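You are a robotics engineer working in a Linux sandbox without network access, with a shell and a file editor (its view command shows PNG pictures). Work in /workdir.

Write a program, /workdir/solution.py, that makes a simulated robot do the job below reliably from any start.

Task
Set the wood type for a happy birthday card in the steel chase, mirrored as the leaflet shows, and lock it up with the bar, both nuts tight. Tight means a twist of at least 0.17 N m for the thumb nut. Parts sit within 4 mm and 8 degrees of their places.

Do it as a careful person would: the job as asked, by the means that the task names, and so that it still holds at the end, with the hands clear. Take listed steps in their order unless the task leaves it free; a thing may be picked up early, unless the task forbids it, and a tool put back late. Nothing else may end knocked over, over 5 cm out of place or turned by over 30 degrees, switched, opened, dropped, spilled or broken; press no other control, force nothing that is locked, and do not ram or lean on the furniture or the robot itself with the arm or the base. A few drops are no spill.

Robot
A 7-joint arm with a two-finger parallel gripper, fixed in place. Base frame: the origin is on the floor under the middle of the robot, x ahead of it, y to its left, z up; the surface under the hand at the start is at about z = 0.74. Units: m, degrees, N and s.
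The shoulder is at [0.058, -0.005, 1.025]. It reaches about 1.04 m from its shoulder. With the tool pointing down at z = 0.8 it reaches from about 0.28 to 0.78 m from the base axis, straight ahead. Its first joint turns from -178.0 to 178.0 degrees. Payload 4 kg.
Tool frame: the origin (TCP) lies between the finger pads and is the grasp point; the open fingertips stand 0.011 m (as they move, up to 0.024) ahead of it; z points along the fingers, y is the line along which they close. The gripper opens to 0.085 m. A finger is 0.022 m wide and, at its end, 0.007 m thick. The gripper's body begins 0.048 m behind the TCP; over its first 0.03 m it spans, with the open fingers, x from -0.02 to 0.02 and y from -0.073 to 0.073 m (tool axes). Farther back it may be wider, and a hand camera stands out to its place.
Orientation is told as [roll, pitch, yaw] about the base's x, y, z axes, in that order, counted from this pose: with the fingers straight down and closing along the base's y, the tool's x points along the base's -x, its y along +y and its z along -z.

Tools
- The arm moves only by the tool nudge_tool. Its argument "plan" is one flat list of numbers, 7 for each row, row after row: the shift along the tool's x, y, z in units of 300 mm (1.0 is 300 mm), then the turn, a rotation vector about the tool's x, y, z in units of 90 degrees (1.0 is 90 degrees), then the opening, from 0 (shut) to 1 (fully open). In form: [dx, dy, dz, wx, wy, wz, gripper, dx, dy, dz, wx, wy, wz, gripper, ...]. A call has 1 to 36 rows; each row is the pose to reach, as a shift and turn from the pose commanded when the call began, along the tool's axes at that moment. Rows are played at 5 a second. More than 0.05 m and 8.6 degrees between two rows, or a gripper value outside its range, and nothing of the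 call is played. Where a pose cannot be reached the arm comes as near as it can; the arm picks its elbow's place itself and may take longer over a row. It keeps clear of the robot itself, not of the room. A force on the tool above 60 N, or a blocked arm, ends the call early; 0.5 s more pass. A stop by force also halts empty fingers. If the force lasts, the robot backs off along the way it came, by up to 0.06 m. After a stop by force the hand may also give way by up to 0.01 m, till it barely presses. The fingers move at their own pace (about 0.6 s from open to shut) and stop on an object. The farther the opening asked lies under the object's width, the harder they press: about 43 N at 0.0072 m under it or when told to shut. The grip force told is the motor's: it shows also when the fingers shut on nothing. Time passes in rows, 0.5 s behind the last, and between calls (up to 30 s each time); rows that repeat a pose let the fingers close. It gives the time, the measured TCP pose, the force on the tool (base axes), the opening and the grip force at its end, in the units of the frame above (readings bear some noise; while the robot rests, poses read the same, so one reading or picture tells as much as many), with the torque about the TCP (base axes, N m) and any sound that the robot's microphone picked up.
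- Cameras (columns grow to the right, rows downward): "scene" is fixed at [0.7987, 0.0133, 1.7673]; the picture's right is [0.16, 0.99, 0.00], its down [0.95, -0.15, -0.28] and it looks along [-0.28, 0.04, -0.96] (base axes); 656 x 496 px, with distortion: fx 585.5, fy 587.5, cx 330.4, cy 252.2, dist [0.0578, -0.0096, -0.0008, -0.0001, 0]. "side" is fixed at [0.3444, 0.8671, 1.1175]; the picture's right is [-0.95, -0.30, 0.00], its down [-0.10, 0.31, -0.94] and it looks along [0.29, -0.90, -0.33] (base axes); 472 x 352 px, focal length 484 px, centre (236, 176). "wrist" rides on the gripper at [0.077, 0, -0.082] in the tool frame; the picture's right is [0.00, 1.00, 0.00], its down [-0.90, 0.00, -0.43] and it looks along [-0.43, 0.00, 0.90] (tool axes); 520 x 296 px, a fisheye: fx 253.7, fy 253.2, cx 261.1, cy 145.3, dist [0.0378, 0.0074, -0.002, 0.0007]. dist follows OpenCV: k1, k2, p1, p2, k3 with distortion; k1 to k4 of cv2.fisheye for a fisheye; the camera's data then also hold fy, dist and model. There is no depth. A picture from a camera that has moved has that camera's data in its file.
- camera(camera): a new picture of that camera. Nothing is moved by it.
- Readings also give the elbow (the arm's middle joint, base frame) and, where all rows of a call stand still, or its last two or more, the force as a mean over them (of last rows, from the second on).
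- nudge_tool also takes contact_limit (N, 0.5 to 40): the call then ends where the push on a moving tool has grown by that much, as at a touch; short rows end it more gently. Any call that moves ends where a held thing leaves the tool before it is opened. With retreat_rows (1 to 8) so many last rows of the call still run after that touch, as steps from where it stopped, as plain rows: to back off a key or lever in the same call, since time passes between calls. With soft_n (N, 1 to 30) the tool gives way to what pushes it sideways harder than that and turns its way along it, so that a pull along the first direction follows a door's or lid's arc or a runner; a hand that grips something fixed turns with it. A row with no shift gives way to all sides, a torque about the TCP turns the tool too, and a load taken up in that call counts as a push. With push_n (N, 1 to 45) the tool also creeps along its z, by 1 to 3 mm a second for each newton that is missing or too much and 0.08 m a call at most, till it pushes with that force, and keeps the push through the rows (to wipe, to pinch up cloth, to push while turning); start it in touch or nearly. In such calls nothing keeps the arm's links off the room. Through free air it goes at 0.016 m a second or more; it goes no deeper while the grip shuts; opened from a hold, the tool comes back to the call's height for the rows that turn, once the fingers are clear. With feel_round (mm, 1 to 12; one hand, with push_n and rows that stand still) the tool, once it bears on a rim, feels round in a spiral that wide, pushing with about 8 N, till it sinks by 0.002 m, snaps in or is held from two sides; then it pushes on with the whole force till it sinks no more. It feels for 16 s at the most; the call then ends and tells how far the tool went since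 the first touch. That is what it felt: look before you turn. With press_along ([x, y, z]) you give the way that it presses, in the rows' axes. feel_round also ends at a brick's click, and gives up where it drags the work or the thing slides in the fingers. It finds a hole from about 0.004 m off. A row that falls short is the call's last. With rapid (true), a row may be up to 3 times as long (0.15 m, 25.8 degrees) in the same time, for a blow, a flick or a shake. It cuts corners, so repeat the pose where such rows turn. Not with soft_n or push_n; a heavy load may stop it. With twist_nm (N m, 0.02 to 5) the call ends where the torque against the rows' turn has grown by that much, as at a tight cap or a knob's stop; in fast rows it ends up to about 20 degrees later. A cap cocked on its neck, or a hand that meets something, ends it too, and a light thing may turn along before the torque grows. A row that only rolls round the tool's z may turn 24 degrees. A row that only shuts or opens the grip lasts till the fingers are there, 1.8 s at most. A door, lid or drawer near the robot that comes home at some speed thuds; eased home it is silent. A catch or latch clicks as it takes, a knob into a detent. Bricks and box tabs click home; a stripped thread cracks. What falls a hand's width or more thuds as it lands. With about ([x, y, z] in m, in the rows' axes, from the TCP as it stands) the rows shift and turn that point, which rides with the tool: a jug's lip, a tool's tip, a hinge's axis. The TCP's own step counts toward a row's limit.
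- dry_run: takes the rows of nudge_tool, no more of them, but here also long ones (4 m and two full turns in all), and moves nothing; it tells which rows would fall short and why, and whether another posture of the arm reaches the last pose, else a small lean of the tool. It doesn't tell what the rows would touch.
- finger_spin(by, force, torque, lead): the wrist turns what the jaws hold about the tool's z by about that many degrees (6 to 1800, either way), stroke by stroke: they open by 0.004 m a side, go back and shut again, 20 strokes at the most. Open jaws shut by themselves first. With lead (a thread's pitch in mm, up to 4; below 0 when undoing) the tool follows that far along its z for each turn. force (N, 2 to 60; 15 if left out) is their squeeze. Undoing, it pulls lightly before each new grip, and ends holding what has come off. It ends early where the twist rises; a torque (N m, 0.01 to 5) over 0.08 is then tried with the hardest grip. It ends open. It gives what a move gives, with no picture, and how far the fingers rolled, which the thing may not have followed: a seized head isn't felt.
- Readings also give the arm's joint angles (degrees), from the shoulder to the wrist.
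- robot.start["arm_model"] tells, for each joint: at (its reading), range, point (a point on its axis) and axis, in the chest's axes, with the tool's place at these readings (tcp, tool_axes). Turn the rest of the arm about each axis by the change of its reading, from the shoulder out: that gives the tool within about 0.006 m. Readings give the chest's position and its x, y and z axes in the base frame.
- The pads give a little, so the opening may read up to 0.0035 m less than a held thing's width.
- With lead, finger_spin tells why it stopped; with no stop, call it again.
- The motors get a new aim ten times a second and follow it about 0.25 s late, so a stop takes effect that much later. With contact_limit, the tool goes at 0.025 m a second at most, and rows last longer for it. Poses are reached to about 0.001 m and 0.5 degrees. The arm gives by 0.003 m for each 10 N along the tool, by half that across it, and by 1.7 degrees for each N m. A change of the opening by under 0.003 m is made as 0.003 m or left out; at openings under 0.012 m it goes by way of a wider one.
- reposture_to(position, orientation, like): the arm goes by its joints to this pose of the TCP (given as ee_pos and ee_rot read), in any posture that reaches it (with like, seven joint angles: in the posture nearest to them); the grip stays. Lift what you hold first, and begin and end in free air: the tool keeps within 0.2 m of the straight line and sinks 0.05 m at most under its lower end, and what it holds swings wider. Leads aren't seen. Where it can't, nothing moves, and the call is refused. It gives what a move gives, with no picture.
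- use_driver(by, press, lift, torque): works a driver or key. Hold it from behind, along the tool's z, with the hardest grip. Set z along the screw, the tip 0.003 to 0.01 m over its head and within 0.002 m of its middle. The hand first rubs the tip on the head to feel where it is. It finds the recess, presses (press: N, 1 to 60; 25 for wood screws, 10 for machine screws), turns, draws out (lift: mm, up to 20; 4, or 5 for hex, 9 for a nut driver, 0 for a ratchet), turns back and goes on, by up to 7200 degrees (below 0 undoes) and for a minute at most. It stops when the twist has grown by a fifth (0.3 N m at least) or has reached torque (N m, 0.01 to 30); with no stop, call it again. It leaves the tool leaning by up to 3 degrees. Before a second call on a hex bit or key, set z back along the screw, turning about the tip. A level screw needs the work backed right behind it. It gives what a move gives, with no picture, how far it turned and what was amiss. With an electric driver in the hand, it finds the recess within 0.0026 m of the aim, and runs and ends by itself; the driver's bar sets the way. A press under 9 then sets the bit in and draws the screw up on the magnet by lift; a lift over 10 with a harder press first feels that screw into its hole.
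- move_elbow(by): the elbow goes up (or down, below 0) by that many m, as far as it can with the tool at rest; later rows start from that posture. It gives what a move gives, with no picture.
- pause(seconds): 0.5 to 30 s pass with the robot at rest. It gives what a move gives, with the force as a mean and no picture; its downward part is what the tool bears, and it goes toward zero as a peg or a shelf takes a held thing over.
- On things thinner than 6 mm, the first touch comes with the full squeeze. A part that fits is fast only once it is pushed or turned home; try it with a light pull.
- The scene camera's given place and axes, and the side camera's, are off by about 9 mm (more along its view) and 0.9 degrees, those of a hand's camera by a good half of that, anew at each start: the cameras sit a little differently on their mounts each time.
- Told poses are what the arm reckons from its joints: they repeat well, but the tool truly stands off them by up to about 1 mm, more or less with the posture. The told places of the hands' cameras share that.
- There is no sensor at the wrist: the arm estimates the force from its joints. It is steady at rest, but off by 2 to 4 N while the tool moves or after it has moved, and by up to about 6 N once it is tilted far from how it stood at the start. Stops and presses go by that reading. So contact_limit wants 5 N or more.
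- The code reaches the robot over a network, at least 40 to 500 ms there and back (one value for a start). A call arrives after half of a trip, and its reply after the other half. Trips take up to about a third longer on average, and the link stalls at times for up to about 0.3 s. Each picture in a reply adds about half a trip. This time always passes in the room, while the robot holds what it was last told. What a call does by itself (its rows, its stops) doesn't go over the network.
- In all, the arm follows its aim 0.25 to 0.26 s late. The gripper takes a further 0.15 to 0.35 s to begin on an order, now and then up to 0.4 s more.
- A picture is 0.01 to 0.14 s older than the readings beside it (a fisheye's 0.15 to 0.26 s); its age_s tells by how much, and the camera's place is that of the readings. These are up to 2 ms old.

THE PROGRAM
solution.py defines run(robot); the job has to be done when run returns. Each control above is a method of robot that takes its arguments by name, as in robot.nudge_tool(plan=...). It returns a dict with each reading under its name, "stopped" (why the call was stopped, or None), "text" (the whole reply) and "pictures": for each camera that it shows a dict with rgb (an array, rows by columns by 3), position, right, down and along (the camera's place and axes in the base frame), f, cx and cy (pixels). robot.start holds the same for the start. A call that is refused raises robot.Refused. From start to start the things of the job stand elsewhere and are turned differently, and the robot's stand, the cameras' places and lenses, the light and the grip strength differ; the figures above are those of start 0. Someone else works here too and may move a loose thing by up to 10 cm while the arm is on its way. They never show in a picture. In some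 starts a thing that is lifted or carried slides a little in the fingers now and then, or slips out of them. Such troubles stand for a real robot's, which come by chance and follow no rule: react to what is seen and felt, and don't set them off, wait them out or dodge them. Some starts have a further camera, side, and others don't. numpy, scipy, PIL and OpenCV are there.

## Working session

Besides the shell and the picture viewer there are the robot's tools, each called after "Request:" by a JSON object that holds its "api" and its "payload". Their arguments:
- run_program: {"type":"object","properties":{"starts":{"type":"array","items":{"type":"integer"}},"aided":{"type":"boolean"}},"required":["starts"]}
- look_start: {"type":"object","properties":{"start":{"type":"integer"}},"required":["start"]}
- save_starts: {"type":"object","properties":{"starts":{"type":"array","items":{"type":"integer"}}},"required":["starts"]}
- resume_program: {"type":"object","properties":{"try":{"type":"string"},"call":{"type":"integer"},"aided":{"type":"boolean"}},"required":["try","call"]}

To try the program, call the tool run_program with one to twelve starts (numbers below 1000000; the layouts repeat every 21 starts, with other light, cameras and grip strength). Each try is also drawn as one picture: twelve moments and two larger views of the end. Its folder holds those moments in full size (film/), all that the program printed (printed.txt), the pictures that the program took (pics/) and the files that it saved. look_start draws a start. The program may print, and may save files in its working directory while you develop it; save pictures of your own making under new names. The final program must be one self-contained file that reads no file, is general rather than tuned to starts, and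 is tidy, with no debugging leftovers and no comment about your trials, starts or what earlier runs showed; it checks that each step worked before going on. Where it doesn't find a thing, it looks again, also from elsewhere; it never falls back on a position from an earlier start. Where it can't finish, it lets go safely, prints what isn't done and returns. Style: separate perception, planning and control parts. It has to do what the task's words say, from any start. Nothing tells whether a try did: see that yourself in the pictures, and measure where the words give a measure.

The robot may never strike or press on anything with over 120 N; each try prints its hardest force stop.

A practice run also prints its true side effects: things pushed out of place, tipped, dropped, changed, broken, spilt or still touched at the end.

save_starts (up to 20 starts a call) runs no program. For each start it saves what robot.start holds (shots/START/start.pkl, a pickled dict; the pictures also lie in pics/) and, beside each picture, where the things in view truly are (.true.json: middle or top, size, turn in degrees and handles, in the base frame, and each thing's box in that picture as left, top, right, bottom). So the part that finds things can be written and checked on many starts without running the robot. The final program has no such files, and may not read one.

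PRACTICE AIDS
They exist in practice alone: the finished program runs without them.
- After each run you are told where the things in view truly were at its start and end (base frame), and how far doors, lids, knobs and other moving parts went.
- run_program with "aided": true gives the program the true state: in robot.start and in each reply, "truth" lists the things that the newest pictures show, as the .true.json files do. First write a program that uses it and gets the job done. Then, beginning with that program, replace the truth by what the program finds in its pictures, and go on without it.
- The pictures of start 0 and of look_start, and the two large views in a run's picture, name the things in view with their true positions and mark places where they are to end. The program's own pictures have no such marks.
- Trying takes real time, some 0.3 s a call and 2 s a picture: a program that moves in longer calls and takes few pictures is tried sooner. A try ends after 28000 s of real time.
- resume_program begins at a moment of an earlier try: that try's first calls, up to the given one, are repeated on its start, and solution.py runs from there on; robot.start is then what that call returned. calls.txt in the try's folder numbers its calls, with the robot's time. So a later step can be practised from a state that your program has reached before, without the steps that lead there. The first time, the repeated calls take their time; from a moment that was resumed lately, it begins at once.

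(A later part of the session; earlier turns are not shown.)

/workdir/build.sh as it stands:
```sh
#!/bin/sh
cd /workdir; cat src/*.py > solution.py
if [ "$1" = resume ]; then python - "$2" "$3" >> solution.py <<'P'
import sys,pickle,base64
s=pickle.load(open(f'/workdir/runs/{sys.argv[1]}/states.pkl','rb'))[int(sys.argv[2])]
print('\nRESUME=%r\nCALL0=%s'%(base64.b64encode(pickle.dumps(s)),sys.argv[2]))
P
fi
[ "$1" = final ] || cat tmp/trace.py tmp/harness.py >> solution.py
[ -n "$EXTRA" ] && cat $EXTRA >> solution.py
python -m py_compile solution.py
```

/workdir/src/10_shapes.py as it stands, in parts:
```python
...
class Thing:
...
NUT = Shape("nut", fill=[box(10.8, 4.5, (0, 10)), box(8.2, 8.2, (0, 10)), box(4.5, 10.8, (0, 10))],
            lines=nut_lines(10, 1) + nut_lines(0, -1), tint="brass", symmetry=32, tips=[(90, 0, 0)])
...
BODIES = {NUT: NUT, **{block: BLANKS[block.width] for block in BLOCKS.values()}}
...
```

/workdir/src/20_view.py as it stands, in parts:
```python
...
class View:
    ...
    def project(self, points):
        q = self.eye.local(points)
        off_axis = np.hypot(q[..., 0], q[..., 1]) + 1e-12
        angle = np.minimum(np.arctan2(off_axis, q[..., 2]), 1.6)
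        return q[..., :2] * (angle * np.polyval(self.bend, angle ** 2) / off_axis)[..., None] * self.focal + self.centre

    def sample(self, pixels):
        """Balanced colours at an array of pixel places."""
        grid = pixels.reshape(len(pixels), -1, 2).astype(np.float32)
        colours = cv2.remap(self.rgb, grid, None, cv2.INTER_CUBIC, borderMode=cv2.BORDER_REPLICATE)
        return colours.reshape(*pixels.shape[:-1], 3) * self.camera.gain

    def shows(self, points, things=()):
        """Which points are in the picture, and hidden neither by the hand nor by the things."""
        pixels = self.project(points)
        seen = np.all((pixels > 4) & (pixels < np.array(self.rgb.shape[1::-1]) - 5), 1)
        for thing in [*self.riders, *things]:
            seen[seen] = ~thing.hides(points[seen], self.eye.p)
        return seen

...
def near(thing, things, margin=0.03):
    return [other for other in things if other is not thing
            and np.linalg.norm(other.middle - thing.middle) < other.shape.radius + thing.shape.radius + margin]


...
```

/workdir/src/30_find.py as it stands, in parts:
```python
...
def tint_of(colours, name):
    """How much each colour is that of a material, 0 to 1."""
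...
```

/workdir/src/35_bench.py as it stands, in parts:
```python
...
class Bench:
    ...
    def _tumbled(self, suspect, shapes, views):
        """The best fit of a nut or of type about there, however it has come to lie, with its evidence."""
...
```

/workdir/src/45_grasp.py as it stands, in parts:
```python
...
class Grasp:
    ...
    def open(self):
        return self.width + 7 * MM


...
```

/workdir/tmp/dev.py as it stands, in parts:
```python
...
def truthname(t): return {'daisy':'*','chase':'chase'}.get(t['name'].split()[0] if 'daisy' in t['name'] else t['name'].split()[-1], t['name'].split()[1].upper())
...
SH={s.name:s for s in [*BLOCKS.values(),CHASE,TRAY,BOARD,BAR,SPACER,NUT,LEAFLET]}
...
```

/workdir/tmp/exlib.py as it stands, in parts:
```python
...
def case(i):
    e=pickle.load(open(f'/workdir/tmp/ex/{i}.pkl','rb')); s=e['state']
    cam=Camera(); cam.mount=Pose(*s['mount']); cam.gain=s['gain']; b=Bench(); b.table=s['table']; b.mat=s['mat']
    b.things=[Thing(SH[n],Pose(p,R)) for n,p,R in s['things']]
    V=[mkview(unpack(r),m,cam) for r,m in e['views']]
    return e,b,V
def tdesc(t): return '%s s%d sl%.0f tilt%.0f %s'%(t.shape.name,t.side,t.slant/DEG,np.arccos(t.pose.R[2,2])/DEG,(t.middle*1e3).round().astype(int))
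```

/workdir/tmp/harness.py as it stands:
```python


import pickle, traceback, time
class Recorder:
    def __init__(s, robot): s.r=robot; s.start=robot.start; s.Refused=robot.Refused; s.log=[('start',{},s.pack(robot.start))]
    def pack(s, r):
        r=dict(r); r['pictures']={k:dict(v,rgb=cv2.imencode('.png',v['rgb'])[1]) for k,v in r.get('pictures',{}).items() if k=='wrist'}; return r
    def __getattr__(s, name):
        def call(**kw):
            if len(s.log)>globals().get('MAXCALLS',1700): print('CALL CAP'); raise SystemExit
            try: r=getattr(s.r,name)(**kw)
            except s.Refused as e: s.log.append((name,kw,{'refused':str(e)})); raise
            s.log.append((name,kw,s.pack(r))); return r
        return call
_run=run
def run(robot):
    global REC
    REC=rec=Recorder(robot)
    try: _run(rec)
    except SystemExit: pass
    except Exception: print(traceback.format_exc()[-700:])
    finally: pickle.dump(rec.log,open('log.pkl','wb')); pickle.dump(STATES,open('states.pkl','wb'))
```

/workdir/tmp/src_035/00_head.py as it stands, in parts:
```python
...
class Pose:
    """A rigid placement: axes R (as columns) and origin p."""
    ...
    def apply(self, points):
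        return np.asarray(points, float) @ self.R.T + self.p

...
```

```bash
cd /workdir && cat src/60_job.py
```

```text
# =============================================================================
# Control: looking
# =============================================================================

WHOLE_TABLE = Patch((0.6, 0), (0.42, 0.75), 4 * MM)
TRIANGLE = [(-0.03, -0.06), (0.04, 0), (-0.03, 0.06)]
SQUARE = [(-0.06, -0.06), (0.05, -0.06), (0.05, 0.06), (-0.06, 0.06)]
LINE = [(0, -0.12), (0, 0), (0, 0.12)]
LOW, ON_BOARD, ON_TYPE = 3 * MM, 10 * MM, 29 * MM


class Scout:
    """Takes the camera round and keeps the bench up to date."""

    def __init__(self, arm, bench, slots):
        self.arm, self.bench = arm, bench
        self.stock = Counter([slot.shape for slot in slots] + [BLOCKS[name] for name in SPARE_TYPE])
        self.examined = []

    def travel(self, goal, rest=2):
        arm = self.arm
        if arm.wrist_has_flipped():
            arm.straighten(overview_poses()[0])
        legs = route(arm.aim, arm.joint, goal, max(arm.opening, arm.asked), arm.load, self.bench)
        if legs is None:
            raise Trouble("there is no clear way")
        stopped = arm.move(*legs or [goal], rest=rest)
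        if stopped:
            raise Trouble(stopped)
        if not arm.load:
            arm.lift_elbow()

    def look_from(self, poses):
        self.arm.asked = MAX_OPENING
        views = []
        for pose in poses:
            self.travel(pose)
            views.append(self.arm.look())
        return views

    def look_at(self, place, offsets=TRIANGLE, distance=0.22):
        place = np.r_[place[:2], self.bench.table + 0.015]
        return self.look_from(poses_over(place, offsets, distance, self.bench, yaw_and_lean(self.arm.aim)[0]))

    def missing(self):
        return self.stock - Counter(thing.shape for thing in self.bench.things)

    def get_bearings(self):
        """Finds everything afresh. Only what was set in the chase is looked for where it was."""
        arm, bench = self.arm, self.bench
        first_time, self.examined = not bench.all(CHASE), []
        found, far = self.find_chase()
        chase = (found if first_time else bench).chase
        before, bench.things = bench.things, [chase, *found.all(LEAFLET), *filter(bench.in_chase, bench.things)]
        bench.move_chase(found.chase.pose)
        bench.discover_mat(far)
        close = self.look_from(poses_around(chase.pose.p, bench))
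        bench.move_chase(fit(chase, far + close, bench.things, (9, 9, 3, 0.3, 0.3, 5), WIDE,
                             camera=arm.camera if first_time else None).pose)
        bench.table = chase.pose.p[2]
        bench.review(close, chase.pose.p, CHASE.radius)
        for shape, count in [(TRAY, 2), (BOARD, 1)]:
            bench.discover(shape, far, WHOLE_TABLE, count)
        for thing in sorted(bench.all(TRAY, BOARD), key=lambda thing: thing.pose.p[1]):
            close += self.look_from(poses_over(thing.pose.p, LINE if thing.shape is BOARD else SQUARE, 0.25, bench))
            bench.confirm(thing, close)
        self.take_stock(close, *bench.extent())
        for thing in before:
            if self.missing()[thing.shape] and bench.is_free(thing):
                self.look_again(thing.pose.p)

    def find_chase(self):
        """Looks over the whole table, from other places if need be. Returns a bench with the chase, and the views."""
        for swing in (0, 10, -10):
            self.arm.straighten(overview_poses(swing)[0])
            views = self.look_from(overview_poses(swing))
            self.arm.camera.gain = balance(views)
            found = Bench(self.bench.table)
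            found.things.append(find_leaflet(views, found.table))
            found.discover(CHASE, views, WHOLE_TABLE)
            if found.all(CHASE):
                return found, views
        raise Lost("the chase is not to be seen")

    def take_stock(self, views, centre, half):
        """Adds whichever missing parts the pictures show about a place, also where they have fallen on the type."""
        bench, patch = self.bench, Patch(centre[:2], half, 1.3 * MM)
        self.seek_long_parts(views, centre, half)
        for floor in (LOW, ON_TYPE):
            doubtful = []
            if self.missing()[NUT]:
                doubtful += bench.discover(NUT, views, patch, self.missing()[NUT], floor)
            if floor == LOW or self.missing_type():
                doubtful += bench.discover_type(views, patch, floor)
            self.examine((suspect for suspect in doubtful if self.missing()[suspect.shape]), views)
            for shape in {shape.width: shape for shape in self.missing_type()}.values():
                self.examine(bench.suspects(shape, views, patch, floor), views)

    def seek_long_parts(self, views, centre, half):
        for shape, floor in itertools.product(LONG_PARTS, (ON_BOARD, ON_TYPE)):
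            if self.missing()[shape]:
                patch = Patch(centre[:2], half + shape.radius, 3 * MM)
                self.examine(self.bench.discover(shape, views, patch, floor=floor), views)

    def examine(self, suspects, views):
        """Looks from all round at up to three suspects, but not again at those since which nothing was moved."""
        def shapes_for(suspect):
            return self.missing_type() if isinstance(suspect.shape, Block) else {suspect.shape} & set(self.missing())

        def is_open_case(suspect):
            points, shapes = suspect.pose.apply(suspect.shape.points), shapes_for(suspect)
            return shapes and self.bench.is_free(suspect) and not any(
                other.shape in shapes and other.distance(points).mean() < 3 * MM for other in self.examined)

        for suspect in itertools.islice(filter(is_open_case, suspects), 3):
            self.examined.append(suspect)
            around = self.look_from(poses_beside(suspect, self.bench))
            self.bench.identify(suspect, shapes_for(suspect), around or views_of(suspect, views))

    def reexamine(self, part):
        """Forgets how a part lies, and finds that out anew from all round."""
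        around = self.look_from(poses_beside(part, self.bench))
        if around:
            self.bench.forget(part)
            self.bench.identify(part, [part.shape], around)

    def missing_type(self):
        return [shape for shape in self.missing() if isinstance(shape, Block)]

    def look_again(self, place):
        """Brings what is known about one place up to date."""
        views = self.look_at(place)
        if views:
            if self.bench.over_chase(place) and not self.bench.follow_chase(views):
                raise Lost("the chase has moved")
            self.seek_long_parts(views, place, 0.2)  # they may hide others
            self.bench.review(views, place, 0.13)
            self.take_stock(views, place, 0.2)

    def search(self, shape, origin):
        """Looks at all the table near the work, from a place outward, until one more part of that shape is known."""
        (centre, half), known = self.bench.extent(), len(self.bench.all(shape))
        places = Patch(centre, half - 0.12, 0.18).at(self.bench.table).reshape(-1, 3)
        places = places[self.bench.beyond_work(places) < 0.15]
        for place in [origin, *sorted(places, key=lambda place: np.linalg.norm(place - origin))]:
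            self.look_again(place)
            if len(self.bench.all(shape)) > known:
                return
        raise Lost("it is not to be found")

    def inspect(self):
        """Looks at the whole forme, so that what is out of place there is known to be."""
        bench = self.bench
        views = self.look_at(bench.chase.pose.p, LINE)
        if not views or not bench.follow_chase(views):
            raise Lost("the chase has moved")
        known = len(bench.things)
        bench.review(views, bench.chase.pose.p, CHASE.radius)
        if len(bench.things) < known:
            self.look_again(bench.chase.pose.p)


# =============================================================================
# Control: handling one part
# =============================================================================

NUT_OPEN, STROKE = 0.030, 260 * DEG
MOST_STROKES = 18
TIGHT, TIMES_FELT = 0.195, 3


class Setter:
    """Picks parts up, puts them down, sets them in the chase and tightens the nuts."""

    def __init__(self, arm, bench, scout):
        self.arm, self.bench, self.scout = arm, bench, scout

    def approach(self, part, grasp):
        """Brings the open hand over a part and makes sure of it, if need be with a second look from aside."""
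        arm, bench = self.arm, self.bench
        arm.asked = grasp.open
        for aside in (0, 0.05):
            self.scout.travel(hover(part.pose @ grasp.hand @ Pose([-aside, 0, 0]), grasp.open, None, bench))
            view = arm.look()
            if bench.confirm(part, [view]):
                break
        else:
            bench.forget(part)
            raise Trouble("it is not where it was")
        if isinstance(part.shape, Block) and part.side == 0 and not bench.reread(part, view):
            raise Trouble("it is not what it seemed")
        if aside:
            self.scout.travel(hover(part.pose @ grasp.hand, grasp.open, None, bench))

    def pick(self, part, grasp):
        arm, bench = self.arm, self.bench
        self.approach(part, grasp)
        hand = part.pose @ grasp.hand
        if arm.move(hand.shifted(0.015 * UP), hand, pace=0.005, contact_limit=8):
            raise Trouble("the hand met something")
        arm.grip(0)
        if not arm.grips(grasp.width):
            arm.grip(grasp.open)
            raise Trouble("the grip missed")
        held = arm.pose.inv() @ part.pose
        arm.load = Thing(part.shape, held.shifted([0, -held.apply(part.shape.middle)[1], 0]))
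        bench.forget(part)
        self.lift(part, grasp)

    def lift(self, part, grasp):
        """Lifts the load off what it rests on. One that has caught there is let go of again."""
        arm = self.arm
        rested = arm.pose @ arm.load.pose
        pace, limit = (0.002, 8) if part.shape is NUT else (0.005, 20)
        if arm.move(arm.aim.shifted(0.02 * UP), pace=pace, contact_limit=limit):
            self.release(part, grasp, rested)
            raise Trouble("it did not come up")

    def carry(self, grasp, goal):
        """Takes the load over a goal and sees how it sits in the hand by now. Returns the picture."""
        arm = self.arm
        self.scout.travel(hover(goal @ arm.load.pose.inv(), arm.opening, arm.load, self.bench))
        view = arm.look()
        held = find_in_hand(arm.load, view) if arm.grips(grasp.width) else None
        if held is None:
            raise Trouble("it is no longer held as it was")
        arm.load, grasp.hand = held, held.pose.inv()
        if not serves(grasp, Thing(held.shape, goal), self.bench, -2.5 * MM):
            raise Trouble("it has slid too far in the fingers")
        view.riders.append(Thing(held.shape, arm.pose @ held.pose))
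        return view

    def release(self, part, grasp, pose):
        """Lets go of the load, which comes to rest at that pose, and lifts the hand off it."""
        arm = self.arm
        arm.grip(max(grasp.open, arm.opening + 5 * MM))
        arm.load, part.pose = None, pose
        self.bench.things.append(part)
        arm.move(hover(arm.aim, grasp.open, None, self.bench), pace=0.015, rest=2)

    def put_down(self, part, grasp, goal):
        """Lowers the load, from over the goal, until it touches down."""
        arm = self.arm
        hand = goal @ arm.load.pose.inv()
        arm.move(hand.shifted(0.02 * UP), hand.shifted(-MM * UP), pace=0.003, contact_limit=6)
        self.release(part, grasp, goal)

    def shift(self, part, grasp, goal):
        """Moves a part to another place outside the chase."""
        self.pick(part, grasp)
        self.deliver(part, grasp, goal)

    def deliver(self, part, grasp, goal):
        self.carry(grasp, goal)
        self.put_down(part, grasp, goal)
        if not self.bench.confirm(part, [self.arm.look()]):
            self.bench.forget(part)
            raise Trouble("it did not stay as it was put down")

    def park(self, part, grasp):
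        """Gets rid of a load that cannot be taken to its goal."""
        arm = self.arm
        arm.grip(0)
        if arm.opening > 5 * MM:
            goal = plan_parking(part, grasp, self.bench)
            self.scout.travel(hover(goal @ arm.load.pose.inv(), arm.opening, arm.load, self.bench))
            self.put_down(part, grasp, goal)
        arm.load = None

    def set_in(self, part, grasp, goal, slot):
        """Takes a part to its slot. Where it does not go down, it is lifted, looked at and tried again."""
        arm, bench = self.arm, self.bench
        way_round = Pose(R=turn(round((bench.chase.pose.inv() @ goal).yaw / DEG) * DEG * UP))
        self.pick(part, grasp)
        slid_down = 0
        for dx, dy in [(0, 0), (0, 0), (1.2, 0), (0, -1.2), (-1.2, 0), (0, 1.2)]:
            if not bench.follow_chase([self.carry(grasp, goal)]):
                raise Lost("the chase has moved")
            place = bench.chase.pose @ slot.pose

            def hand_at(x, y, z):
                return place @ Pose(np.array([x + dx, y + dy, z]) * MM) @ way_round @ arm.load.pose.inv()

            def too_high():
                if not arm.grips(grasp.width):
                    raise Trouble("it left the fingers")
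                return (place.local((arm.pose @ arm.load.pose).p)[2] - slot.let_go) / MM

            (self.slide_into_row if slot.row else self.lower_onto_pins)(slot, hand_at)
            if slot.shape is NUT and too_high() < -1.5:
                slid_down += 1
            elif too_high() < 1.8:
                self.release(part, grasp, place.shifted(slot.let_go * UP * (slot.shape is NUT)) @ way_round)
                return self.check_place(part, slot)
            self.lift(part, grasp)
            if slid_down == 2:
                break
        if slot.shape is NUT:  # its thread starts from one face only
            self.turn_over(part, grasp)
        raise Trouble("it does not go in")

    def check_place(self, part, slot):
        bench, view = self.bench, self.arm.look()
        bench.follow_chase([view])
        if not bench.confirm(part, [view]):
            bench.forget(part)
        if part not in bench.things or not is_in_place(part, slot, bench.chase):
            raise Trouble("it does not sit in its place")

    def slide_into_row(self, slot, hand_at):
        """Down beside its place, over to the spacer, down along it, and up against the row; then it eases off."""
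        arm, depth = self.arm, slot.let_go / MM
        beside, along, against = (ROW_GAP, 1.5 * slot.row), 2.0 if slot.first else 1.0, -0.4 * slot.row
        if (arm.move(hand_at(*beside, 27), pace=0.01)
                or arm.move(hand_at(*beside, 12.8), pace=0.004, contact_limit=8)
                or arm.move(hand_at(along, against, 12.8), hand_at(along, against, depth), pace=0.002, contact_limit=10)):
            return
        arm.move(hand_at(-0.6, against, depth), hand_at(-0.6, against, depth), hand_at(0.6, 0.3 * slot.row, depth),
                 pace=0.002, contact_limit=14)

    def lower_onto_pins(self, slot, hand_at):
        """Straight down. The bar first comes in from the front, and so pushes the type up to the spacer."""
        arm = self.arm
        way = [(-6.5, 28), (-6.5, 18.4), (0.7, 18.4), (0, 18.4)] if slot.shape is BAR else [(0, 13)]
        if not arm.move(*(hand_at(0, y, z) for y, z in way), pace=0.004, rest=1, contact_limit=10):
            arm.move(hand_at(0, 0, -0.5), pace=0.002, contact_limit=6 if slot.shape is NUT else 8)

    def turn_over(self, nut, grasp):
        """Puts down the nut that is held, stands it on its rim, takes it anew and lays it on its other face."""
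        arm, bench = self.arm, self.bench
        plan = plan_turning_over(nut, grasp, bench)
        if not plan:
            raise Trouble("there is no room to turn it over")
        self.deliver(nut, grasp, plan[1])
        place = Pose([*nut.pose.p[:2], plan[0].p[2]], plan[0].R)
        flat, on_rim, aloft = (swing_about(place, height * MM) for height in (5.3, 12.3, 20))
        self.scout.travel(hover(flat[0], grasp.open, None, bench))
        for approach in (flat[:1], on_rim[::-1]):
            if arm.move(*approach, pace=0.005, contact_limit=10):
                raise Trouble("the hand met something")
            self.take_nut()
            arm.move(*aloft, pace=0.005)
            arm.move(on_rim[-1], pace=0.002, contact_limit=6)
            arm.grip(NUT_OPEN)

    def tighten(self, nut, slot):
        """Turns a nut down its stud, stroke by stroke, until the arm feels the twist asked for; False if it never does."""
        arm, bench = self.arm, self.bench

        def ready():
            seat = (bench.chase.pose @ slot.pose).p
            tips = max(nut.pose.p[2] + 2 * MM, seat[2] + 5 * MM)
            return hand_pose([*seat[:2], tips + fingertip(NUT_WIDTH)], bearing(seat) + np.pi + STROKE / 2)

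        arm.asked = NUT_OPEN
        self.scout.travel(hover(ready(), NUT_OPEN, None, bench))
        felt = 0
        for stroke in range(MOST_STROKES):
            view = arm.look()
            bench.follow_chase([view])
            seat = bench.chase.pose @ slot.pose
            if not bench.gauge(nut, seat, view):
                raise Trouble("it is not seen on its stud")
            if arm.move(ready(), pace=0.005, contact_limit=8):
                raise Trouble("the hand met something")
            if seat.local(nut.pose.p)[2] > (1.2 if stroke < 10 else 2.5) * MM:
                self.take_nut()
                arm.roll(STROKE, 14 * DEG, MM)
                turned = STROKE
            else:
                felt, turned = self.feel_for_twist(felt)
            arm.grip(NUT_OPEN)
            if felt >= TIMES_FELT:
                arm.rise(bench.table + CARRY_HEIGHT)
                return True
            arm.roll(-turned, 20 * DEG)
        return False

    def take_off(self, nut, grasp):
        """Lifts a nut that only spins on its stud off that, and turns it over."""
        self.pick(nut, grasp)
        self.turn_over(nut, grasp)
        raise Trouble("it does not get tight")

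    def take_nut(self):
        self.arm.grip(0)
        if not self.arm.grips(NUT_WIDTH):
            self.arm.grip(NUT_OPEN)
            raise Trouble("the grip missed")

    def feel_for_twist(self, felt, steps=32):
        """One slow stroke, which counts on how often the nut has stood the twist; tells that and how far it went.

        The arm's reading drifts as it moves, so a twist is measured by how much it drops when the fingers open.
        """
        arm = self.arm
        idle = arm.twist
        self.take_nut()
        for step in range(1, steps + 1):
            arm.roll(STROKE / steps, 10 * DEG, 0.7 * MM / steps)
            held = arm.twist
            if held - idle > 0.15:
                arm.grip(NUT_OPEN)
                idle = arm.twist
                felt += held - idle > TIGHT
                if felt >= TIMES_FELT:
                    break
                self.take_nut()
        return felt, STROKE * step / steps


# =============================================================================
# Control: the job
# =============================================================================

MOST_STEPS, MOST_SETBACKS = 150, 7


class Job:
    """Fills the slots in their order, and looks again whenever a step has not worked."""

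    def __init__(self, robot):
        self.arm, self.bench, self.slots = Arm(robot), Bench(), forme()
        self.scout = Scout(self.arm, self.bench, self.slots)
        self.setter = Setter(self.arm, self.bench, self.scout)
        self.tight, self.in_hand, self.last_place = set(), (None, None), self.arm.pose.p

    def occupant(self, slot):
        return next((t for t in self.bench.all(slot.shape) if is_in_place(t, slot, self.bench.chase)), None)

    def seated(self):
        return [self.occupant(slot) for slot in self.slots]

    def to_do(self):
        if not self.bench.all(CHASE):
            return self.slots
        return [slot for slot in self.slots if not self.occupant(slot) or slot.shape is NUT and slot not in self.tight]

    def fill(self, slot):
        """Brings a slot one move nearer to being done."""
        bench, setter = self.bench, self.setter
        earlier = self.slots[:self.slots.index(slot)]
        done = [self.occupant(other) for other in earlier]
        bench.fast = done if slot.shape is NUT else done[:1]
        nut = self.occupant(slot)
        if nut and setter.tighten(nut, slot):
            return self.tight.add(slot)
        if nut:
            return self.handle(setter.take_off, nut, plan_resting(nut, 0, bench)[:1])
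        for other, thing in zip(earlier, done):
            if slot.row and other.row == slot.row:
                thing.pose = bench.chase.pose @ other.pose  # where this block is about to push it
        movable = [thing for thing in bench.things if thing.shape not in FIXTURES and thing not in bench.fast]
        seated = self.seated()
        blocking = [thing for thing in movable if bench.in_chase(thing) and thing not in seated]
        blocking += in_the_way(slot, [thing for thing in movable if thing not in done + blocking], bench)
        parts = [thing for thing in blocking if thing.shape is slot.shape][:1]
        for thing in blocking:
            if thing not in parts:
                return self.make_room([thing, *neighbours(thing, movable, bench)])
        parts = parts or [thing for thing in bench.all(slot.shape) if thing not in seated]
        if not parts:
            return self.scout.search(slot.shape, self.last_place)
        for part in parts:
            plan = plan_setting(part, slot, bench)
            if plan:
                return self.handle(setter.set_in, part, plan, slot)
        for part in parts:
            plan = plan_staging(part, slot, bench)
            if plan:
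                return self.handle(setter.shift, part, plan)
        return self.make_room(blocking + neighbours(parts[0], movable, bench))

    def make_room(self, things):
        """Takes the first of these things that can be gripped out of the way."""
        for thing in things:
            plan = plan_resting(thing, thing.side, self.bench)
            if plan:
                return self.handle(self.setter.shift, thing, plan)
        raise Trouble("the hand has no room")

    def handle(self, action, part, plan, *more):
        self.in_hand, self.last_place, self.scout.examined = (part, plan[0]), part.pose.p, []
        action(part, *plan, *more)

    def empty_hand(self):
        if self.arm.load:
            self.setter.park(*self.in_hand)
        self.arm.rise(self.bench.table + CARRY_HEIGHT)

    def recover(self, afresh):
        bench, place = self.bench, self.arm.pose.p
        self.empty_hand()
        bench.fast = bench.fast[:1]
        part, self.in_hand = self.in_hand[0], (None, None)
        if part in bench.things and (part.side or not isinstance(part.shape, Block)) and part not in self.seated():
            self.scout.reexamine(part)
        if afresh or not bench.all(CHASE):
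            self.scout.get_bearings()
        else:
            self.scout.look_again(place)

    def work(self):
        """Returns why the job was given up, or None once it is done."""
        setbacks, inspected, due = Counter(), False, self.scout.get_bearings
        for _ in range(MOST_STEPS):
            slot = next(iter(self.to_do()), None)
            try:
                if due:
                    due()
                    due = None
                elif self.slots[-1] in self.tight:
                    self.bench.fast = []
                    self.scout.inspect()
                    return "it does not look right" if self.to_do() else None
                elif slot.shape in (BAR, NUT) and not self.occupant(slot) and not inspected:
                    self.scout.inspect()
                    inspected = True
                else:
                    inspected = False
                    self.fill(slot)
            except Exception as trouble:  # whatever went wrong, the hand is emptied and the work looked at again
                setbacks[slot] += 1
                if setbacks[slot] > MOST_SETBACKS:
                    return str(trouble)
                afresh = type(trouble) is not Trouble or due == self.scout.get_bearings or setbacks[slot] % 3 == 0
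                due = functools.partial(self.recover, afresh)
        return "it takes too many moves"

    def stand_back(self):
        """Leaves the hand empty, open and well above the work."""
        try:
            self.empty_hand()
        except Trouble:
            self.arm.move(self.arm.aim.shifted(-0.3 * UP), pace=0.004, contact_limit=6)
            self.arm.grip(self.arm.opening + 0.01)
            self.arm.load = None
        self.arm.rise(self.bench.table + 0.12)
        self.arm.grip(MAX_OPENING)


def run(robot):
    job = Job(robot)
    reason = job.work()
    job.stand_back()
    if reason:
        print(f"Stopped ({reason}). Not done: {', '.join(slot.name for slot in job.to_do())}.")
    else:
        print("The type is set and locked up, and both nuts are tight.")
```

```bash
cd /workdir && cat src/00_head.py src/10_shapes.py src/15_hand.py; cat tmp/t19.py tmp/t12.py tmp/exlib.py
```

```text
"""Sets a HAPPY BIRTHDAY forme in the steel chase and locks it up."""
import contextlib
import functools
import itertools
from collections import Counter
from dataclasses import dataclass

import cv2
import numpy as np
from numpy.lib.stride_tricks import sliding_window_view
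from scipy import ndimage
from scipy.optimize import linprog
from scipy.spatial import ConvexHull
from scipy.spatial.transform import Rotation

MM = 1e-3
DEG = np.pi / 180
UP = np.array([0.0, 0.0, 1.0])
TABLE = 0.740


# =============================================================================
# Geometry
# =============================================================================

def wrap(angle):
    return (angle + np.pi) % (2 * np.pi) - np.pi


def turn(rotvec):
    return cv2.Rodrigues(np.asarray(rotvec, float))[0]


def unit(v):
    return v / (np.linalg.norm(v, axis=-1, keepdims=True) + 1e-12)


class Pose:
    """A rigid placement: axes R (as columns) and origin p."""

    def __init__(self, p=(0, 0, 0), R=np.eye(3)):
        self.p, self.R = np.array(p, float), np.array(R, float)

    @staticmethod
    def flat(p, yaw=0.0):
        return Pose(p, turn(yaw * UP))

    def __matmul__(self, other):
        return Pose(self.apply(other.p), self.R @ other.R)

    def inv(self):
        return Pose(-self.R.T @ self.p, self.R.T)

    def apply(self, points):
        return np.asarray(points, float) @ self.R.T + self.p

    def local(self, points):
        return (np.asarray(points, float) - self.p) @ self.R

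    def shifted(self, by):
        return Pose(self.p + by, self.R)

    def moved(self, step):
        """Shifted by step[:3] and turned about its own origin by step[3:], in the outer axes."""
        return Pose(self.p + step[:3], turn(step[3:]) @ self.R)

    def step_to(self, other):
        return np.r_[other.p - self.p, Rotation.from_matrix(other.R @ self.R.T).as_rotvec()]

    @property
    def yaw(self):
        return np.arctan2(self.R[1, 0], self.R[0, 0])

    @property
    def tilt(self):
        return np.arccos(np.clip(abs(self.R[2, 2]), 0, 1))


FINGERS_DOWN = np.diag([-1.0, 1.0, -1.0])


def hand_pose(p, yaw, lean=(0, 0, 0)):
    """Fingers down, turned by yaw and then leaned by a level rotation vector."""
    return Pose(p, turn(lean) @ turn(yaw * UP) @ FINGERS_DOWN)


def yaw_and_lean(hand):
    axis = np.cross(UP, -hand.R[:, 2])
    lean = unit(axis) * np.arctan2(np.linalg.norm(axis), -hand.R[2, 2])
    return Pose(R=turn(-lean) @ hand.R @ FINGERS_DOWN).yaw, lean


# =============================================================================
# The things of the job (sizes in mm, origin in the middle of the foot)
# =============================================================================

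def box(x, y, z):
    """Lower and upper corner from three ranges; a single number is a range about zero."""
    return np.array([(-r, r) if np.isscalar(r) else r for r in (x, y, z)], float).T


def oval(a, b, x=0.0, y=0.0, corners=20):
    t = np.arange(corners) * 2 * np.pi / corners
    return np.c_[x + a * np.cos(t), y + b * np.sin(t)]


def box_distance(points, boxes):
    """Signed distance of each point from the nearest box."""
    out = np.maximum(boxes[:, 0] - points[:, None], points[:, None] - boxes[:, 1])
    return (np.linalg.norm(np.maximum(out, 0), axis=2) + np.minimum(out.max(2), 0)).min(1)


def drawn(outline, height, side=0, face=1):
    """Edges round an outline at that height, which show from above, or with face -1 from below.
    With side +1 or -1 they show only from without or within."""
    corners = np.c_[outline, np.full(len(outline), height)]
    following = np.roll(corners, -1, 0)
    sense = side * np.sign(np.cross(corners, following)[:, 2].sum())
    return [(a, b, sense * np.cross(unit(b - a), UP), face * UP) for a, b in zip(corners, following)]


class Shape:
    """A rigid body: its solid boxes, and points along the edges that show in a picture.

    `boxes` are solid and show their edges, `fill` is only solid, and `lines` only show.
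    `symmetry` counts the turns about z that leave its outline alike. It is sought by its outline at `level`,
    or else at its top. It rests upright (side 0) or turned by one of `tips`, rotation vectors in degrees;
    from some of these sides the hand can only stand it up `by_way_of` another.
    """

    def __init__(self, name, boxes=(), fill=(), lines=(), spacing=4.0, tint=None, symmetry=2, level=None,
                 tips=(), by_way_of=()):
        self.name, self.tint, self.symmetry, self.by_way_of = name, tint, symmetry, dict(by_way_of)
        self.boxes = np.array([*boxes, *fill]) * MM
        self.broad = self.boxes[:len(boxes)]
        self.low, self.high = self.boxes[:, 0].min(0), self.boxes[:, 1].max(0)
        self.corners = np.array([corner for low, high in self.boxes for corner in itertools.product(*zip(low, high))])
        self.middle = (self.low + self.high) / 2
        self.radius = np.linalg.norm(self.high - self.middle)
        edges = [edge for corners in boxes for edge in self._box_edges(corners, np.array(boxes), spacing)]
        self.box_edge_count = len(edges)
        edges += [(point, unit(b - a), *normals) for a, b, *normals in lines for point in self._along(a, b, spacing)]
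        points, self.tangents, self.sides, self.faces = np.reshape(edges, (-1, 4, 3)).transpose(1, 0, 2)
        self.points = points * MM
        self.rests, self.levels = [], []
        for R in [turn(np.multiply(tip, DEG)) for tip in [(0, 0, 0), *tips]]:
            turned = self.corners @ R.T
            self.rests.append(Pose(-np.r_[(R @ self.middle)[:2], turned[:, 2].min()], R))
            self.levels.append(np.ptp(turned[:, 2]))
        if level:
            self.levels[0] = level * MM

    @staticmethod
    def _along(a, b, spacing):
        count = max(1, round(np.linalg.norm(b - a) / spacing))
        return a + (b - a) * ((np.arange(count) + 0.5) / count)[:, None]

    def _box_edges(self, corners, boxes, spacing):
        """The edges of one box, without those that lie flush in a face of the whole body."""
        for axis in range(3):
            tangent, u, v = np.roll(np.eye(3), -axis, 0)
            for a, b in itertools.product(corners, corners):
                start = a * u + b * v
                points = self._along(start + corners[0] * tangent, start + corners[1] * tangent, spacing)
                solid = sum(box_distance(points + 0.2 * (i * u + j * v), boxes) < 0 for i in (-1, 1) for j in (-1, 1))
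                yield from ((point, tangent, 0 * UP, 0 * UP) for point in points[solid % 2 == 1])


@dataclass(eq=False)
class Thing:
    shape: Shape
    pose: Pose

    @property
    def middle(self):
        return self.pose.apply(self.shape.middle)

    @property
    def foot(self):
        """The height of its lowest corner."""
        return self.pose.apply(self.shape.corners)[:, 2].min()

    @property
    def side(self):
        """Which of its shape's rests it is nearest to."""
        return int(np.argmax([rest.R[2] @ self.pose.R[2] for rest in self.shape.rests]))

    @property
    def slant(self):
        """How far it leans from that rest."""
        return np.arccos(np.clip(self.shape.rests[self.side].R[2] @ self.pose.R[2], -1, 1))

    @property
    def heading(self):
        """How far it is turned about the upright from that rest."""
        return (self.pose @ self.shape.rests[self.side].inv()).yaw

    def relaid(self, shape, rest, turned=0.0):
        """Another thing, or the same one on another side, that lies level in its place."""
        return Thing(shape, Pose.flat([*self.middle[:2], self.foot], self.heading + turned) @ rest)

    def distance(self, points):
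        return box_distance(self.pose.local(points), self.shape.boxes)

    def hides(self, points, eye):
        """Which of the points it hides from the eye."""
        start = self.pose.local(points)[:, None]
        way = self.pose.local(eye) - start + 1e-9
        a = (self.shape.boxes[:, 0] + 0.1 * MM - start) / way
        b = (self.shape.boxes[:, 1] - 0.1 * MM - start) / way
        enter, leave = np.minimum(a, b).max(2), np.maximum(a, b).min(2)
        return np.any((leave > np.maximum(enter, 0)) & (enter < 1), 1)

    def edges_toward(self, eye):
        """Its edge points and their directions, as far as it does not hide them itself."""
        shape, count = self.shape, self.shape.box_edge_count
        points, sight = self.pose.apply(shape.points), self.pose.local(eye) - shape.points
        seen = ((sight * shape.sides).sum(1) >= 0) & ((sight * shape.faces).sum(1) > 0)
        seen[:count] = ~self.hides(points[:count], eye)
        return points[seen], shape.tangents[seen] @ self.pose.R.T


def rounded(*corners):
    """An outline from corners (x, y), or (x, y, radius) where they are round."""
    points = []
    for i, (x, y, *radius) in enumerate(corners):
        corner = np.array([x, y], float)
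        if radius:
            a, b = (unit(corners[k % len(corners)][:2] - corner) * radius[0] for k in (i - 1, i + 1))
            points += [corner + a * (1 - np.sin(t)) + b * (1 - np.cos(t)) for t in np.linspace(0, np.pi / 2, 5)]
        else:
            points.append(corner)
    return np.array(points)


def mirrored(*half):
    return rounded(*half, *[(-x, y) for x, y in half[::-1] if x])


def glyph_outlines(w=9.3, h=15.5, s=4.8):
    """The raised faces as seen from above, so in mirror writing: half width, half height, stroke."""
    return {
        "H": [mirrored((w - s, s / 2), (w - s, h), (w, h), (w, -h), (w - s, -h), (w - s, -s / 2))],
        "A": [mirrored((3.5, h), (w, -h), (4.4, -h), (3.3, -9.5)), mirrored((0, 7.3), (2.4, -5.3))],
        "Y": [mirrored((0, 4.5), (4.5, h), (w, h), (s / 2, -1.7), (s / 2, -h))],
        "T": [mirrored((w, h), (w, h - s), (s / 2, h - s), (s / 2, -h))],
        "I": [mirrored((2.8, h), (2.8, -h))],
        "L": [rounded((w, h), (w, -h), (-w, -h), (-w, s - h), (w - s, s - h), (w - s, h))],
        "E": [rounded((w, h), (w, -h), (-w, -h), (-w, s - h), (w - s, s - h), (w - s, -s / 2), (-6.4, -s / 2),
                      (-6.4, s / 2), (w - s, s / 2), (w - s, h - s), (-w, h - s), (-w, h))],
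        "D": [rounded((w, h), (w, -h), (-w, -h, 8), (-w, h, 8)),
              rounded((w - s, h - s), (w - s, s - h), (s - w, s - h, 3.2), (s - w, h - s, 3.2))],
        "P": [rounded((w, h), (w, -h), (w - s, -h), (w - s, -4), (-w, -4, 8), (-w, h, 8)),
              rounded((w - s, h - s), (w - s, 0.8), (s - w, 0.8, 3.2), (s - w, h - s, 3.2))],
        "R": [rounded((w, h), (w, -h), (w - s, -h), (w - s, -2.7), (0, -2.7), (-4.3, -h), (-w, -h), (-4.7, -1.9),
                      (-8, 0.6), (-w, 5), (-w, h, 8)),
              rounded((w - s, h - s), (w - s, 2.1), (s - w, 2.1, 3.2), (s - w, h - s, 3.2))],
        "B": [rounded((w, h), (w, -h), (-w, -h, 7), (-w, -3.5), (-8.4, -0.5), (-6.3, 1.6), (-7.8, 3.8), (-8.2, 6),
                      (-8.2, h, 7)),
              rounded((w - s, h - s), (w - s, 3.4), (-3.4, 3.4, 2.5), (-3.4, h - s, 2.5)),
              rounded((w - s, -1.4), (w - s, s - h), (s - w, s - h, 2.5), (s - w, -1.4, 2.5))],
        "*": [oval(3, 3, corners=8)]
             + [oval(4.1, 2.4, 8, corners=10) @ turn(k * 45 * DEG * UP)[:2, :2] for k in range(8)],
    }


class Block(Shape):
    """A piece of wood type."""

    LENGTH, BODY, RELIEF, HEIGHT = 34.0, 20.3, 22.0, 23.3

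    def __init__(self, name, outlines):
        self.width = {"I": 13.0, "*": 28.0}.get(name, 21.5)
        self.outlines, self.reversible = outlines, name in "HI*"
        relief = box(*np.vstack(outlines).max(0), (self.BODY, self.HEIGHT))
        silhouette = []
        for i, outline in enumerate(outlines):
            inked = -1 if i and name != "*" else 1
            silhouette += drawn(outline, self.BODY, inked) + drawn(outline, self.HEIGHT, -inked)
        super().__init__(name, [box(self.width / 2, self.LENGTH / 2, (0, self.BODY))], [relief], silhouette,
                         spacing=2.5, tint="wood", by_way_of={5: 1},
                         tips=[(0, 90, 0), (0, -90, 0), (90, 0, 0), (-90, 0, 0), (0, 180, 0)])


def holes(x, radius, height):
    return drawn(oval(radius, radius, x, corners=12), height) + drawn(oval(radius, radius, -x, corners=12), height)


def nut_lines(height, face):
    """What shows of a nut from one face: its rim, its hole, and the near half of the other face's rim."""
    return (drawn(oval(11.8, 11.8, corners=32), height, 0, face) + drawn(oval(3, 3), height, 0, face)
            + drawn(oval(11.9, 11.9), 10 - height, 1, face))


BLOCKS = {name: Block(name, outlines) for name, outlines in glyph_outlines().items()}
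PLATE_TOP, WALL_X, PIN_X, PIN_Y, STUD_X, STUD_Y = 6.0, 83.0, 55.0, 7.0, 119.0, -48.0
CHASE = Shape("chase", [box(134.5, 64.5, (0, 6)), box(96.7, (51.2, 64.5), (6, 15.5)),
                        box((83.1, 96.7), (-35.6, 51.2), (6, 15.5)), box((-96.7, -83.1), (-35.6, 51.2), (6, 15.5))],
              fill=[box(3, 3, (6, top)) + [side * x, y, 0] for side in (1, -1)
                    for x, y, top in [(PIN_X, PIN_Y, 16), (STUD_X, STUD_Y, 22)]],
              spacing=5, tint="grey", symmetry=1, level=10)
SPACER = Shape("spacer", [box(82, 9, (0, 15))], lines=holes(PIN_X, 3.4, 15), tint="red",
               tips=[(90, 0, 0), (0, 90, 0)], by_way_of={1: 2})
BAR = Shape("bar", [box(132, 10.9, (0, 6.8)), box(19.4, 4.8, (6.8, 20.5))], lines=holes(STUD_X, 3.45, 6.8),
            tint="grey", level=7, tips=[(90, 0, 0), (-90, 0, 0), (114, 0, 0), (-114, 0, 0)], by_way_of={3: 1, 4: 2})
BARRED_CHASE = Shape("chase with bar", [*CHASE.broad / MM, *(BAR.broad / MM + [0, STUD_Y, PLATE_TOP])], spacing=5)
NUT_WIDTH = 0.024
NUT = Shape("nut", fill=[box(10.8, 4.5, (0, 10)), box(8.2, 8.2, (0, 10)), box(4.5, 10.8, (0, 10))],
            lines=nut_lines(10, 1) + nut_lines(0, -1), tint="brass", symmetry=32, tips=[(90, 0, 0)])
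BLANKS = {block.width: Shape("blank", block.broad / MM, spacing=5) for block in BLOCKS.values()}
BODIES = {NUT: NUT, **{block: BLANKS[block.width] for block in BLOCKS.values()}}
TRAY = Shape("tray", [box(92.4, 99.8, (0, 5)), box(92.4, (95.2, 99.8), (5, 11)), box(92.4, (-99.8, -95.2), (5, 11)),
                      box((87.8, 92.4), 95.2, (5, 11)), box((-92.4, -87.8), 95.2, (5, 11))], spacing=10, tint="wood")
BOARD = Shape("board", [box(135, 47.3, (0, 6)), box((30, 40), 47.3, (6, 14)), box((-40, -30), 47.3, (6, 14))],
              spacing=8, tint="wood", level=8)
LEAFLET = Shape("leaflet", fill=[box(215, (0, 310), (-60, 0))], lines=drawn(mirrored((215, 0), (215, 310)), 0),
                spacing=12)
LEAFLET.rests = [Pose([0, 0, 8 * MM], turn([60 * DEG, 0, 0]))]


# =============================================================================
# The hand and the arm
# =============================================================================

MAX_OPENING = 0.085
CAMERA_IN_HAND = Pose([0.077, 0, -0.08165], turn([0, -25.48 * DEG, 0]) @ turn(90 * DEG * UP))


def fingertip(opening):
    """How far the fingertips stand ahead of the TCP."""
    return np.sqrt(0.0567 ** 2 - (opening / 2 - 0.0055) ** 2) - 0.032


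def finger_boxes(opening):
    """Pads, their backing and the links of both fingers, in mm."""
    gap, tip = opening / 2 / MM, fingertip(opening) / MM
    one = [box(11, (gap, gap + 7), (tip - 38, tip)),
           box(11, (gap + 7, gap + 13), (tip - 38, tip - 8)),
           box(14, (gap + 2, gap + 22), (tip - 50, tip - 28)),
           box(20, (max(gap - 14, 0), gap + 31), (-60, tip - 44))]
    return one + [np.sort(corners * [1, -1, 1], 0) for corners in one]


PALM_BOXES = [box(20, 73, (-78, -48)), box(38, 64, (-145, -78))]
WRIST_BOXES = [box((38, 100), 22, (-125, -70)), box(55, 55, (-350, -145))]
exec(open('/workdir/tmp/exlib.py').read())
k=int(sys.argv[1])
L=[l.split() for f in (0,1) for l in open(f'tmp/t17_{f}.txt') if l.startswith('o0')]
sel=[int(l[3]) for l in L if 0.24<float(l[0][1:])<0.76 or 'nut' in l]
for i in sel[k::2]:
    e,b,V=case(i); sh=SH[e['name']]
    if e['new'] and isinstance(sh,Block): sh=SH[truthname(e['new'][0])]
    if e['res']!='[]': sh=SH[eval(e['res'])[0][0]]; b.things=[t for t in b.things if not(t.shape is sh and np.linalg.norm(t.middle-e['X'])<0.04)]
    o,f=b._tumbled(Thing(sh,Pose(e['X']-sh.middle)),[sh],V)
    if not f: continue
    tr=min(e['truth'] or [dict(name='letter e block',centre=[0,0,0],tilt=0)],key=lambda t:np.linalg.norm(f.middle-t['centre']))
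    dist=np.linalg.norm(f.middle-tr['centre'])
    print('o%.2f'%o,i,e['d'][1:3]+e['d'][9:],len(V),tdesc(f),'TRUE' if dist<0.004 or sh is NUT else '%.0fmm'%(dist*1e3),' '.join('%.2f'%support(f,[v],b.things,True) for v in V),flush=True)
exec(open('/workdir/tmp/exlib.py').read())
ims=[]
for i in map(int,sys.argv[1:]):
    e,b,V=case(i); sh=SH[e['name']]
    if e['res']!='[]': sh=SH[eval(e['res'])[0][0]]
    if e['new'] and isinstance(sh,Block): sh=SH[truthname(e['new'][0])]
    b.things=[t for t in b.things if not(t.shape is sh and np.linalg.norm(t.middle-e['X'])<0.04)]
    s,f=b._tumbled(Thing(sh,Pose(e['X']-sh.middle)),[sh],V)
    tr=min(e['truth'] or [dict(name='letter e block',centre=[0,0,0],tilt=0)],key=lambda t:np.linalg.norm(f.middle-t['centre']))
    print(i,'e%.2f'%s,tdesc(f),b.is_free(f),'| near',truthname(tr),'%.0fmm'%(np.linalg.norm(f.middle-tr['centre'])*1e3),tr['tilt'],'old',e['res'][:40],flush=True)
    ims+=[crop(v,f.middle,[f],36,2) for v in (V+V)[:3]]
mont(ims,6)
exec(open('/workdir/tmp/dev.py').read())
IDX=pickle.load(open('/workdir/tmp/exidx.pkl','rb'))
def case(i):
    e=pickle.load(open(f'/workdir/tmp/ex/{i}.pkl','rb')); s=e['state']
    cam=Camera(); cam.mount=Pose(*s['mount']); cam.gain=s['gain']; b=Bench(); b.table=s['table']; b.mat=s['mat']
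    b.things=[Thing(SH[n],Pose(p,R)) for n,p,R in s['things']]
    V=[mkview(unpack(r),m,cam) for r,m in e['views']]
    return e,b,V
def tdesc(t): return '%s s%d sl%.0f tilt%.0f %s'%(t.shape.name,t.side,t.slant/DEG,np.arccos(t.pose.R[2,2])/DEG,(t.middle*1e3).round().astype(int))
```

```bash
cd /workdir && cat > tmp/t20.py <<'E'
exec(open('/workdir/tmp/exlib.py').read())
k=int(sys.argv[1])
L=[l.split() for f in (0,1) for l in open(f'tmp/t17_{f}.txt') if l.startswith('o0')]
sel=[int(l[3]) for l in L if 0.3<float(l[0][1:]) or 'nut' in l]
for i in sel[k::2]:
    e,b,V=case(i); sh=SH[e['name']]
    if e['new'] and isinstance(sh,Block): sh=SH[truthname(e['new'][0])]
    if e['res']!='[]': sh=SH[eval(e['res'])[0][0]]; b.things=[t for t in b.things if not(t.shape is sh and np.linalg.norm(t.middle-e['X'])<0.04)]
    o,f=b._tumbled(Thing(sh,Pose(e['X']-sh.middle)),[sh],V)
    if not f or o<0.35: continue
    tr=min(e['truth'] or [dict(name='letter e block',centre=[0,0,0],tilt=0)],key=lambda t:np.linalg.norm(f.middle-t['centre']))
    dist=np.linalg.norm(f.middle-tr['centre'])
    body=BODIES[sh]
    points, tint = f.pose.apply(0.7 * body.points + 0.3 * body.middle), "golden" if body is NUT else "wood"
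    shares = [np.mean(tint_of(view.sample(view.project(points)), tint) * view.shows(points, near(f, b.things))) for view in V]
    print('o%.2f'%o,i,e['d'][1:3]+e['d'][9:],len(V),tdesc(f),'TRUE' if dist<0.004 or sh is NUT else '%.0fmm'%(dist*1e3),'col %.2f'%max(shares),flush=True)
E
./build.sh final; (timeout 560 python -u tmp/t20.py 0 > tmp/t20_0.txt & timeout 560 python -u tmp/t20.py 1 > tmp/t20_1.txt; wait); cat tmp/t20_?.txt | sort | awk '{print}' | head -120
```

```text
o0.35 403 3552 5 T s2 sl3 tilt93 [567  23 776] 18mm col 0.58
o0.38 222 3455 4 I s5 sl13 tilt167 [776   1 767] 188mm col 0.99
o0.39 195 3455 5 I s2 sl20 tilt70 [503  76 777] 19mm col 0.97
o0.48 11 2837 5 P s5 sl11 tilt169 [ 592 -243  751] 138mm col 0.00
o0.50 335 3544 5 P s5 sl15 tilt165 [567  -9 760] 11mm col 0.57
o0.55 355 3545 5 nut s1 sl1 tilt89 [ 669 -124  753] TRUE col 0.95
o0.57 528 3695 5 T s1 sl0 tilt90 [714 335 755] TRUE col 1.00
o0.64 5 2731 5 A s0 sl2 tilt2 [557  47 756] TRUE col 0.74
o0.65 240 3544 5 Y s5 sl1 tilt179 [652   0 758] TRUE col 1.00
o0.65 244 3544 5 B s1 sl0 tilt90 [ 538 -224  757] TRUE col 1.00
o0.65 97 3044 5 Y s4 sl0 tilt90 [620 -17 757] TRUE col 1.00
o0.66 225 3455 5 I s2 sl1 tilt91 [707 343 751] TRUE col 1.00
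o0.67 521 3693 4 I s2 sl0 tilt90 [774 177 746] TRUE col 1.00
o0.67 71 3043 5 T s5 sl1 tilt179 [605 314 757] TRUE col 1.00
o0.68 236 3455 5 I s1 sl0 tilt90 [707 343 751] TRUE col 1.00
o0.70 106 3046 5 I s1 sl18 tilt108 [684 137 754] TRUE col 0.90
o0.70 241 3544 5 Y s0 sl2 tilt2 [420 255 753] TRUE col 0.93
o0.71 477 3555 5 P s5 sl22 tilt158 [562 342 760] TRUE col 1.00
o0.71 6 2731 5 H s0 sl0 tilt0 [448 315 750] TRUE col 0.87
o0.74 179 3452 5 H s1 sl0 tilt90 [ 600 -102  751] TRUE col 1.00
o0.74 522 3693 5 Y s1 sl0 tilt90 [ 601 -170  750] TRUE col 1.00
o0.74 66 2949 5 D s0 sl1 tilt1 [580 258 752] TRUE col 0.99
o0.75 19 2873 5 Y s2 sl19 tilt85 [556  57 762] TRUE col 1.00
o0.75 457 3555 5 Y s2 sl0 tilt90 [630 255 750] TRUE col 1.00
o0.76 103 3045 5 A s0 sl1 tilt1 [634  72 758] TRUE col 0.92
o0.76 111 3048 5 Y s2 sl0 tilt90 [571 153 751] TRUE col 1.00
o0.76 183 3455 5 Y s0 sl1 tilt1 [614 235 751] TRUE col 0.92
o0.76 186 3455 5 H s1 sl1 tilt89 [528 -39 750] TRUE col 1.00
o0.76 242 3544 5 A s3 sl1 tilt90 [495 -62 764] TRUE col 1.00
o0.76 526 3695 5 I s2 sl0 tilt90 [690 261 746] TRUE col 1.00
o0.77 119 3443 5 D s2 sl0 tilt90 [528 242 751] TRUE col 1.00
o0.77 2 2728 5 B s1 sl12 tilt78 [ 581 -246  758] TRUE col 1.00
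o0.77 350 3545 5 P s1 sl0 tilt90 [585 117 751] TRUE col 1.00
o0.77 47 2948 5 Y s5 sl0 tilt180 [578 160 752] TRUE col 1.00
o0.78 184 3455 5 P s5 sl0 tilt180 [ 620 -236  756] TRUE col 1.00
o0.78 29 2945 5 P s1 sl11 tilt90 [587 111 754] TRUE col 1.00
o0.78 498 3555 5 P s5 sl22 tilt158 [562 342 759] TRUE col 1.00
o0.78 570 3695 5 I s2 sl0 tilt90 [690 261 746] TRUE col 1.00
o0.79 104 3046 5 A s0 sl1 tilt1 [538 -44 751] TRUE col 0.82
o0.79 18 2840 5 Y s3 sl0 tilt90 [394 318 756] TRUE col 1.00
o0.79 519 3555 5 H s0 sl21 tilt21 [546  46 778] TRUE col 0.94
o0.80 17 2840 5 Y s4 sl1 tilt90 [460  72 762] TRUE col 1.00
o0.80 185 3455 5 P s5 sl21 tilt159 [493 123 756] TRUE col 1.00
o0.80 243 3544 5 A s2 sl21 tilt90 [ 483 -213  757] TRUE col 0.96
o0.80 64 2948 5 * s0 sl18 tilt18 [569 121 763] TRUE col 0.92
o0.81 0 2728 5 H s0 sl0 tilt0 [616 -61 752] TRUE col 0.94
o0.81 102 3045 5 Y s2 sl1 tilt89 [633  88 757] TRUE col 1.00
o0.81 135 3446 5 I s2 sl1 tilt89 [573 -77 746] TRUE col 1.00
o0.81 16 2838 5 A s1 sl27 tilt90 [566 -36 763] TRUE col 1.00
o0.81 49 2948 5 Y s5 sl0 tilt180 [577 160 752] TRUE col 1.00
o0.82 112 3048 5 nut s0 sl2 tilt2 [556 115 752] TRUE col 0.96
o0.82 354 3545 5 nut s0 sl1 tilt1 [480 134 745] TRUE col 0.94
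o0.82 359 3552 5 P s4 sl0 tilt90 [ 626 -206  762] TRUE col 1.00
o0.82 67 3043 5 H s1 sl1 tilt89 [535 251 751] TRUE col 1.00
o0.82 8 2837 5 R s0 sl1 tilt1 [519 -94 781] TRUE col 0.88
o0.83 12 2837 5 P s3 sl1 tilt90 [ 495 -185  757] TRUE col 0.99
o0.83 144 3449 5 A s1 sl29 tilt119 [600 -56 754] TRUE col 1.00
o0.83 169 3452 5 P s2 sl1 tilt90 [ 618 -209  756] TRUE col 1.00
o0.83 182 3452 5 nut s1 sl45 tilt45 [420 138 766] TRUE col 0.95
o0.83 20 2943 5 A s2 sl21 tilt111 [580 222 753] TRUE col 1.00
o0.84 13 2837 5 R s2 sl0 tilt90 [ 538 -188  751] TRUE col 0.99
o0.84 33 2946 5 * s5 sl0 tilt180 [ 444 -168  757] TRUE col 1.00
o0.84 394 3552 5 T s0 sl40 tilt40 [603  57 760] TRUE col 1.00
o0.84 7 2837 5 P s4 sl0 tilt90 [489 -76 763] TRUE col 0.99
o0.85 107 3048 5 Y s1 sl24 tilt114 [574 148 754] TRUE col 1.00
o0.85 133 3446 5 * s5 sl0 tilt180 [ 420 -270  751] TRUE col 1.00
o0.85 361 3552 5 T s0 sl40 tilt40 [603  56 760] TRUE col 1.00
o0.86 146 3449 5 D s1 sl0 tilt90 [578 212 757] TRUE col 1.00
o0.86 360 3552 5 P s2 sl1 tilt91 [434  92 757] TRUE col 1.00
o0.87 109 3048 5 * s5 sl15 tilt165 [480 273 755] TRUE col 1.00
o0.88 113 3443 5 A s5 sl0 tilt180 [581 233 752] TRUE col 1.00
o0.88 15 2837 4 B s2 sl13 tilt100 [396  27 754] TRUE col 0.97
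o0.88 516 3555 5 * s5 sl0 tilt180 [ 493 -109  751] TRUE col 1.00
o0.89 105 3046 5 * s5 sl20 tilt160 [527  68 755] TRUE col 1.00
o0.90 131 3446 5 * s5 sl27 tilt153 [ 547 -142  760] TRUE col 0.87
```

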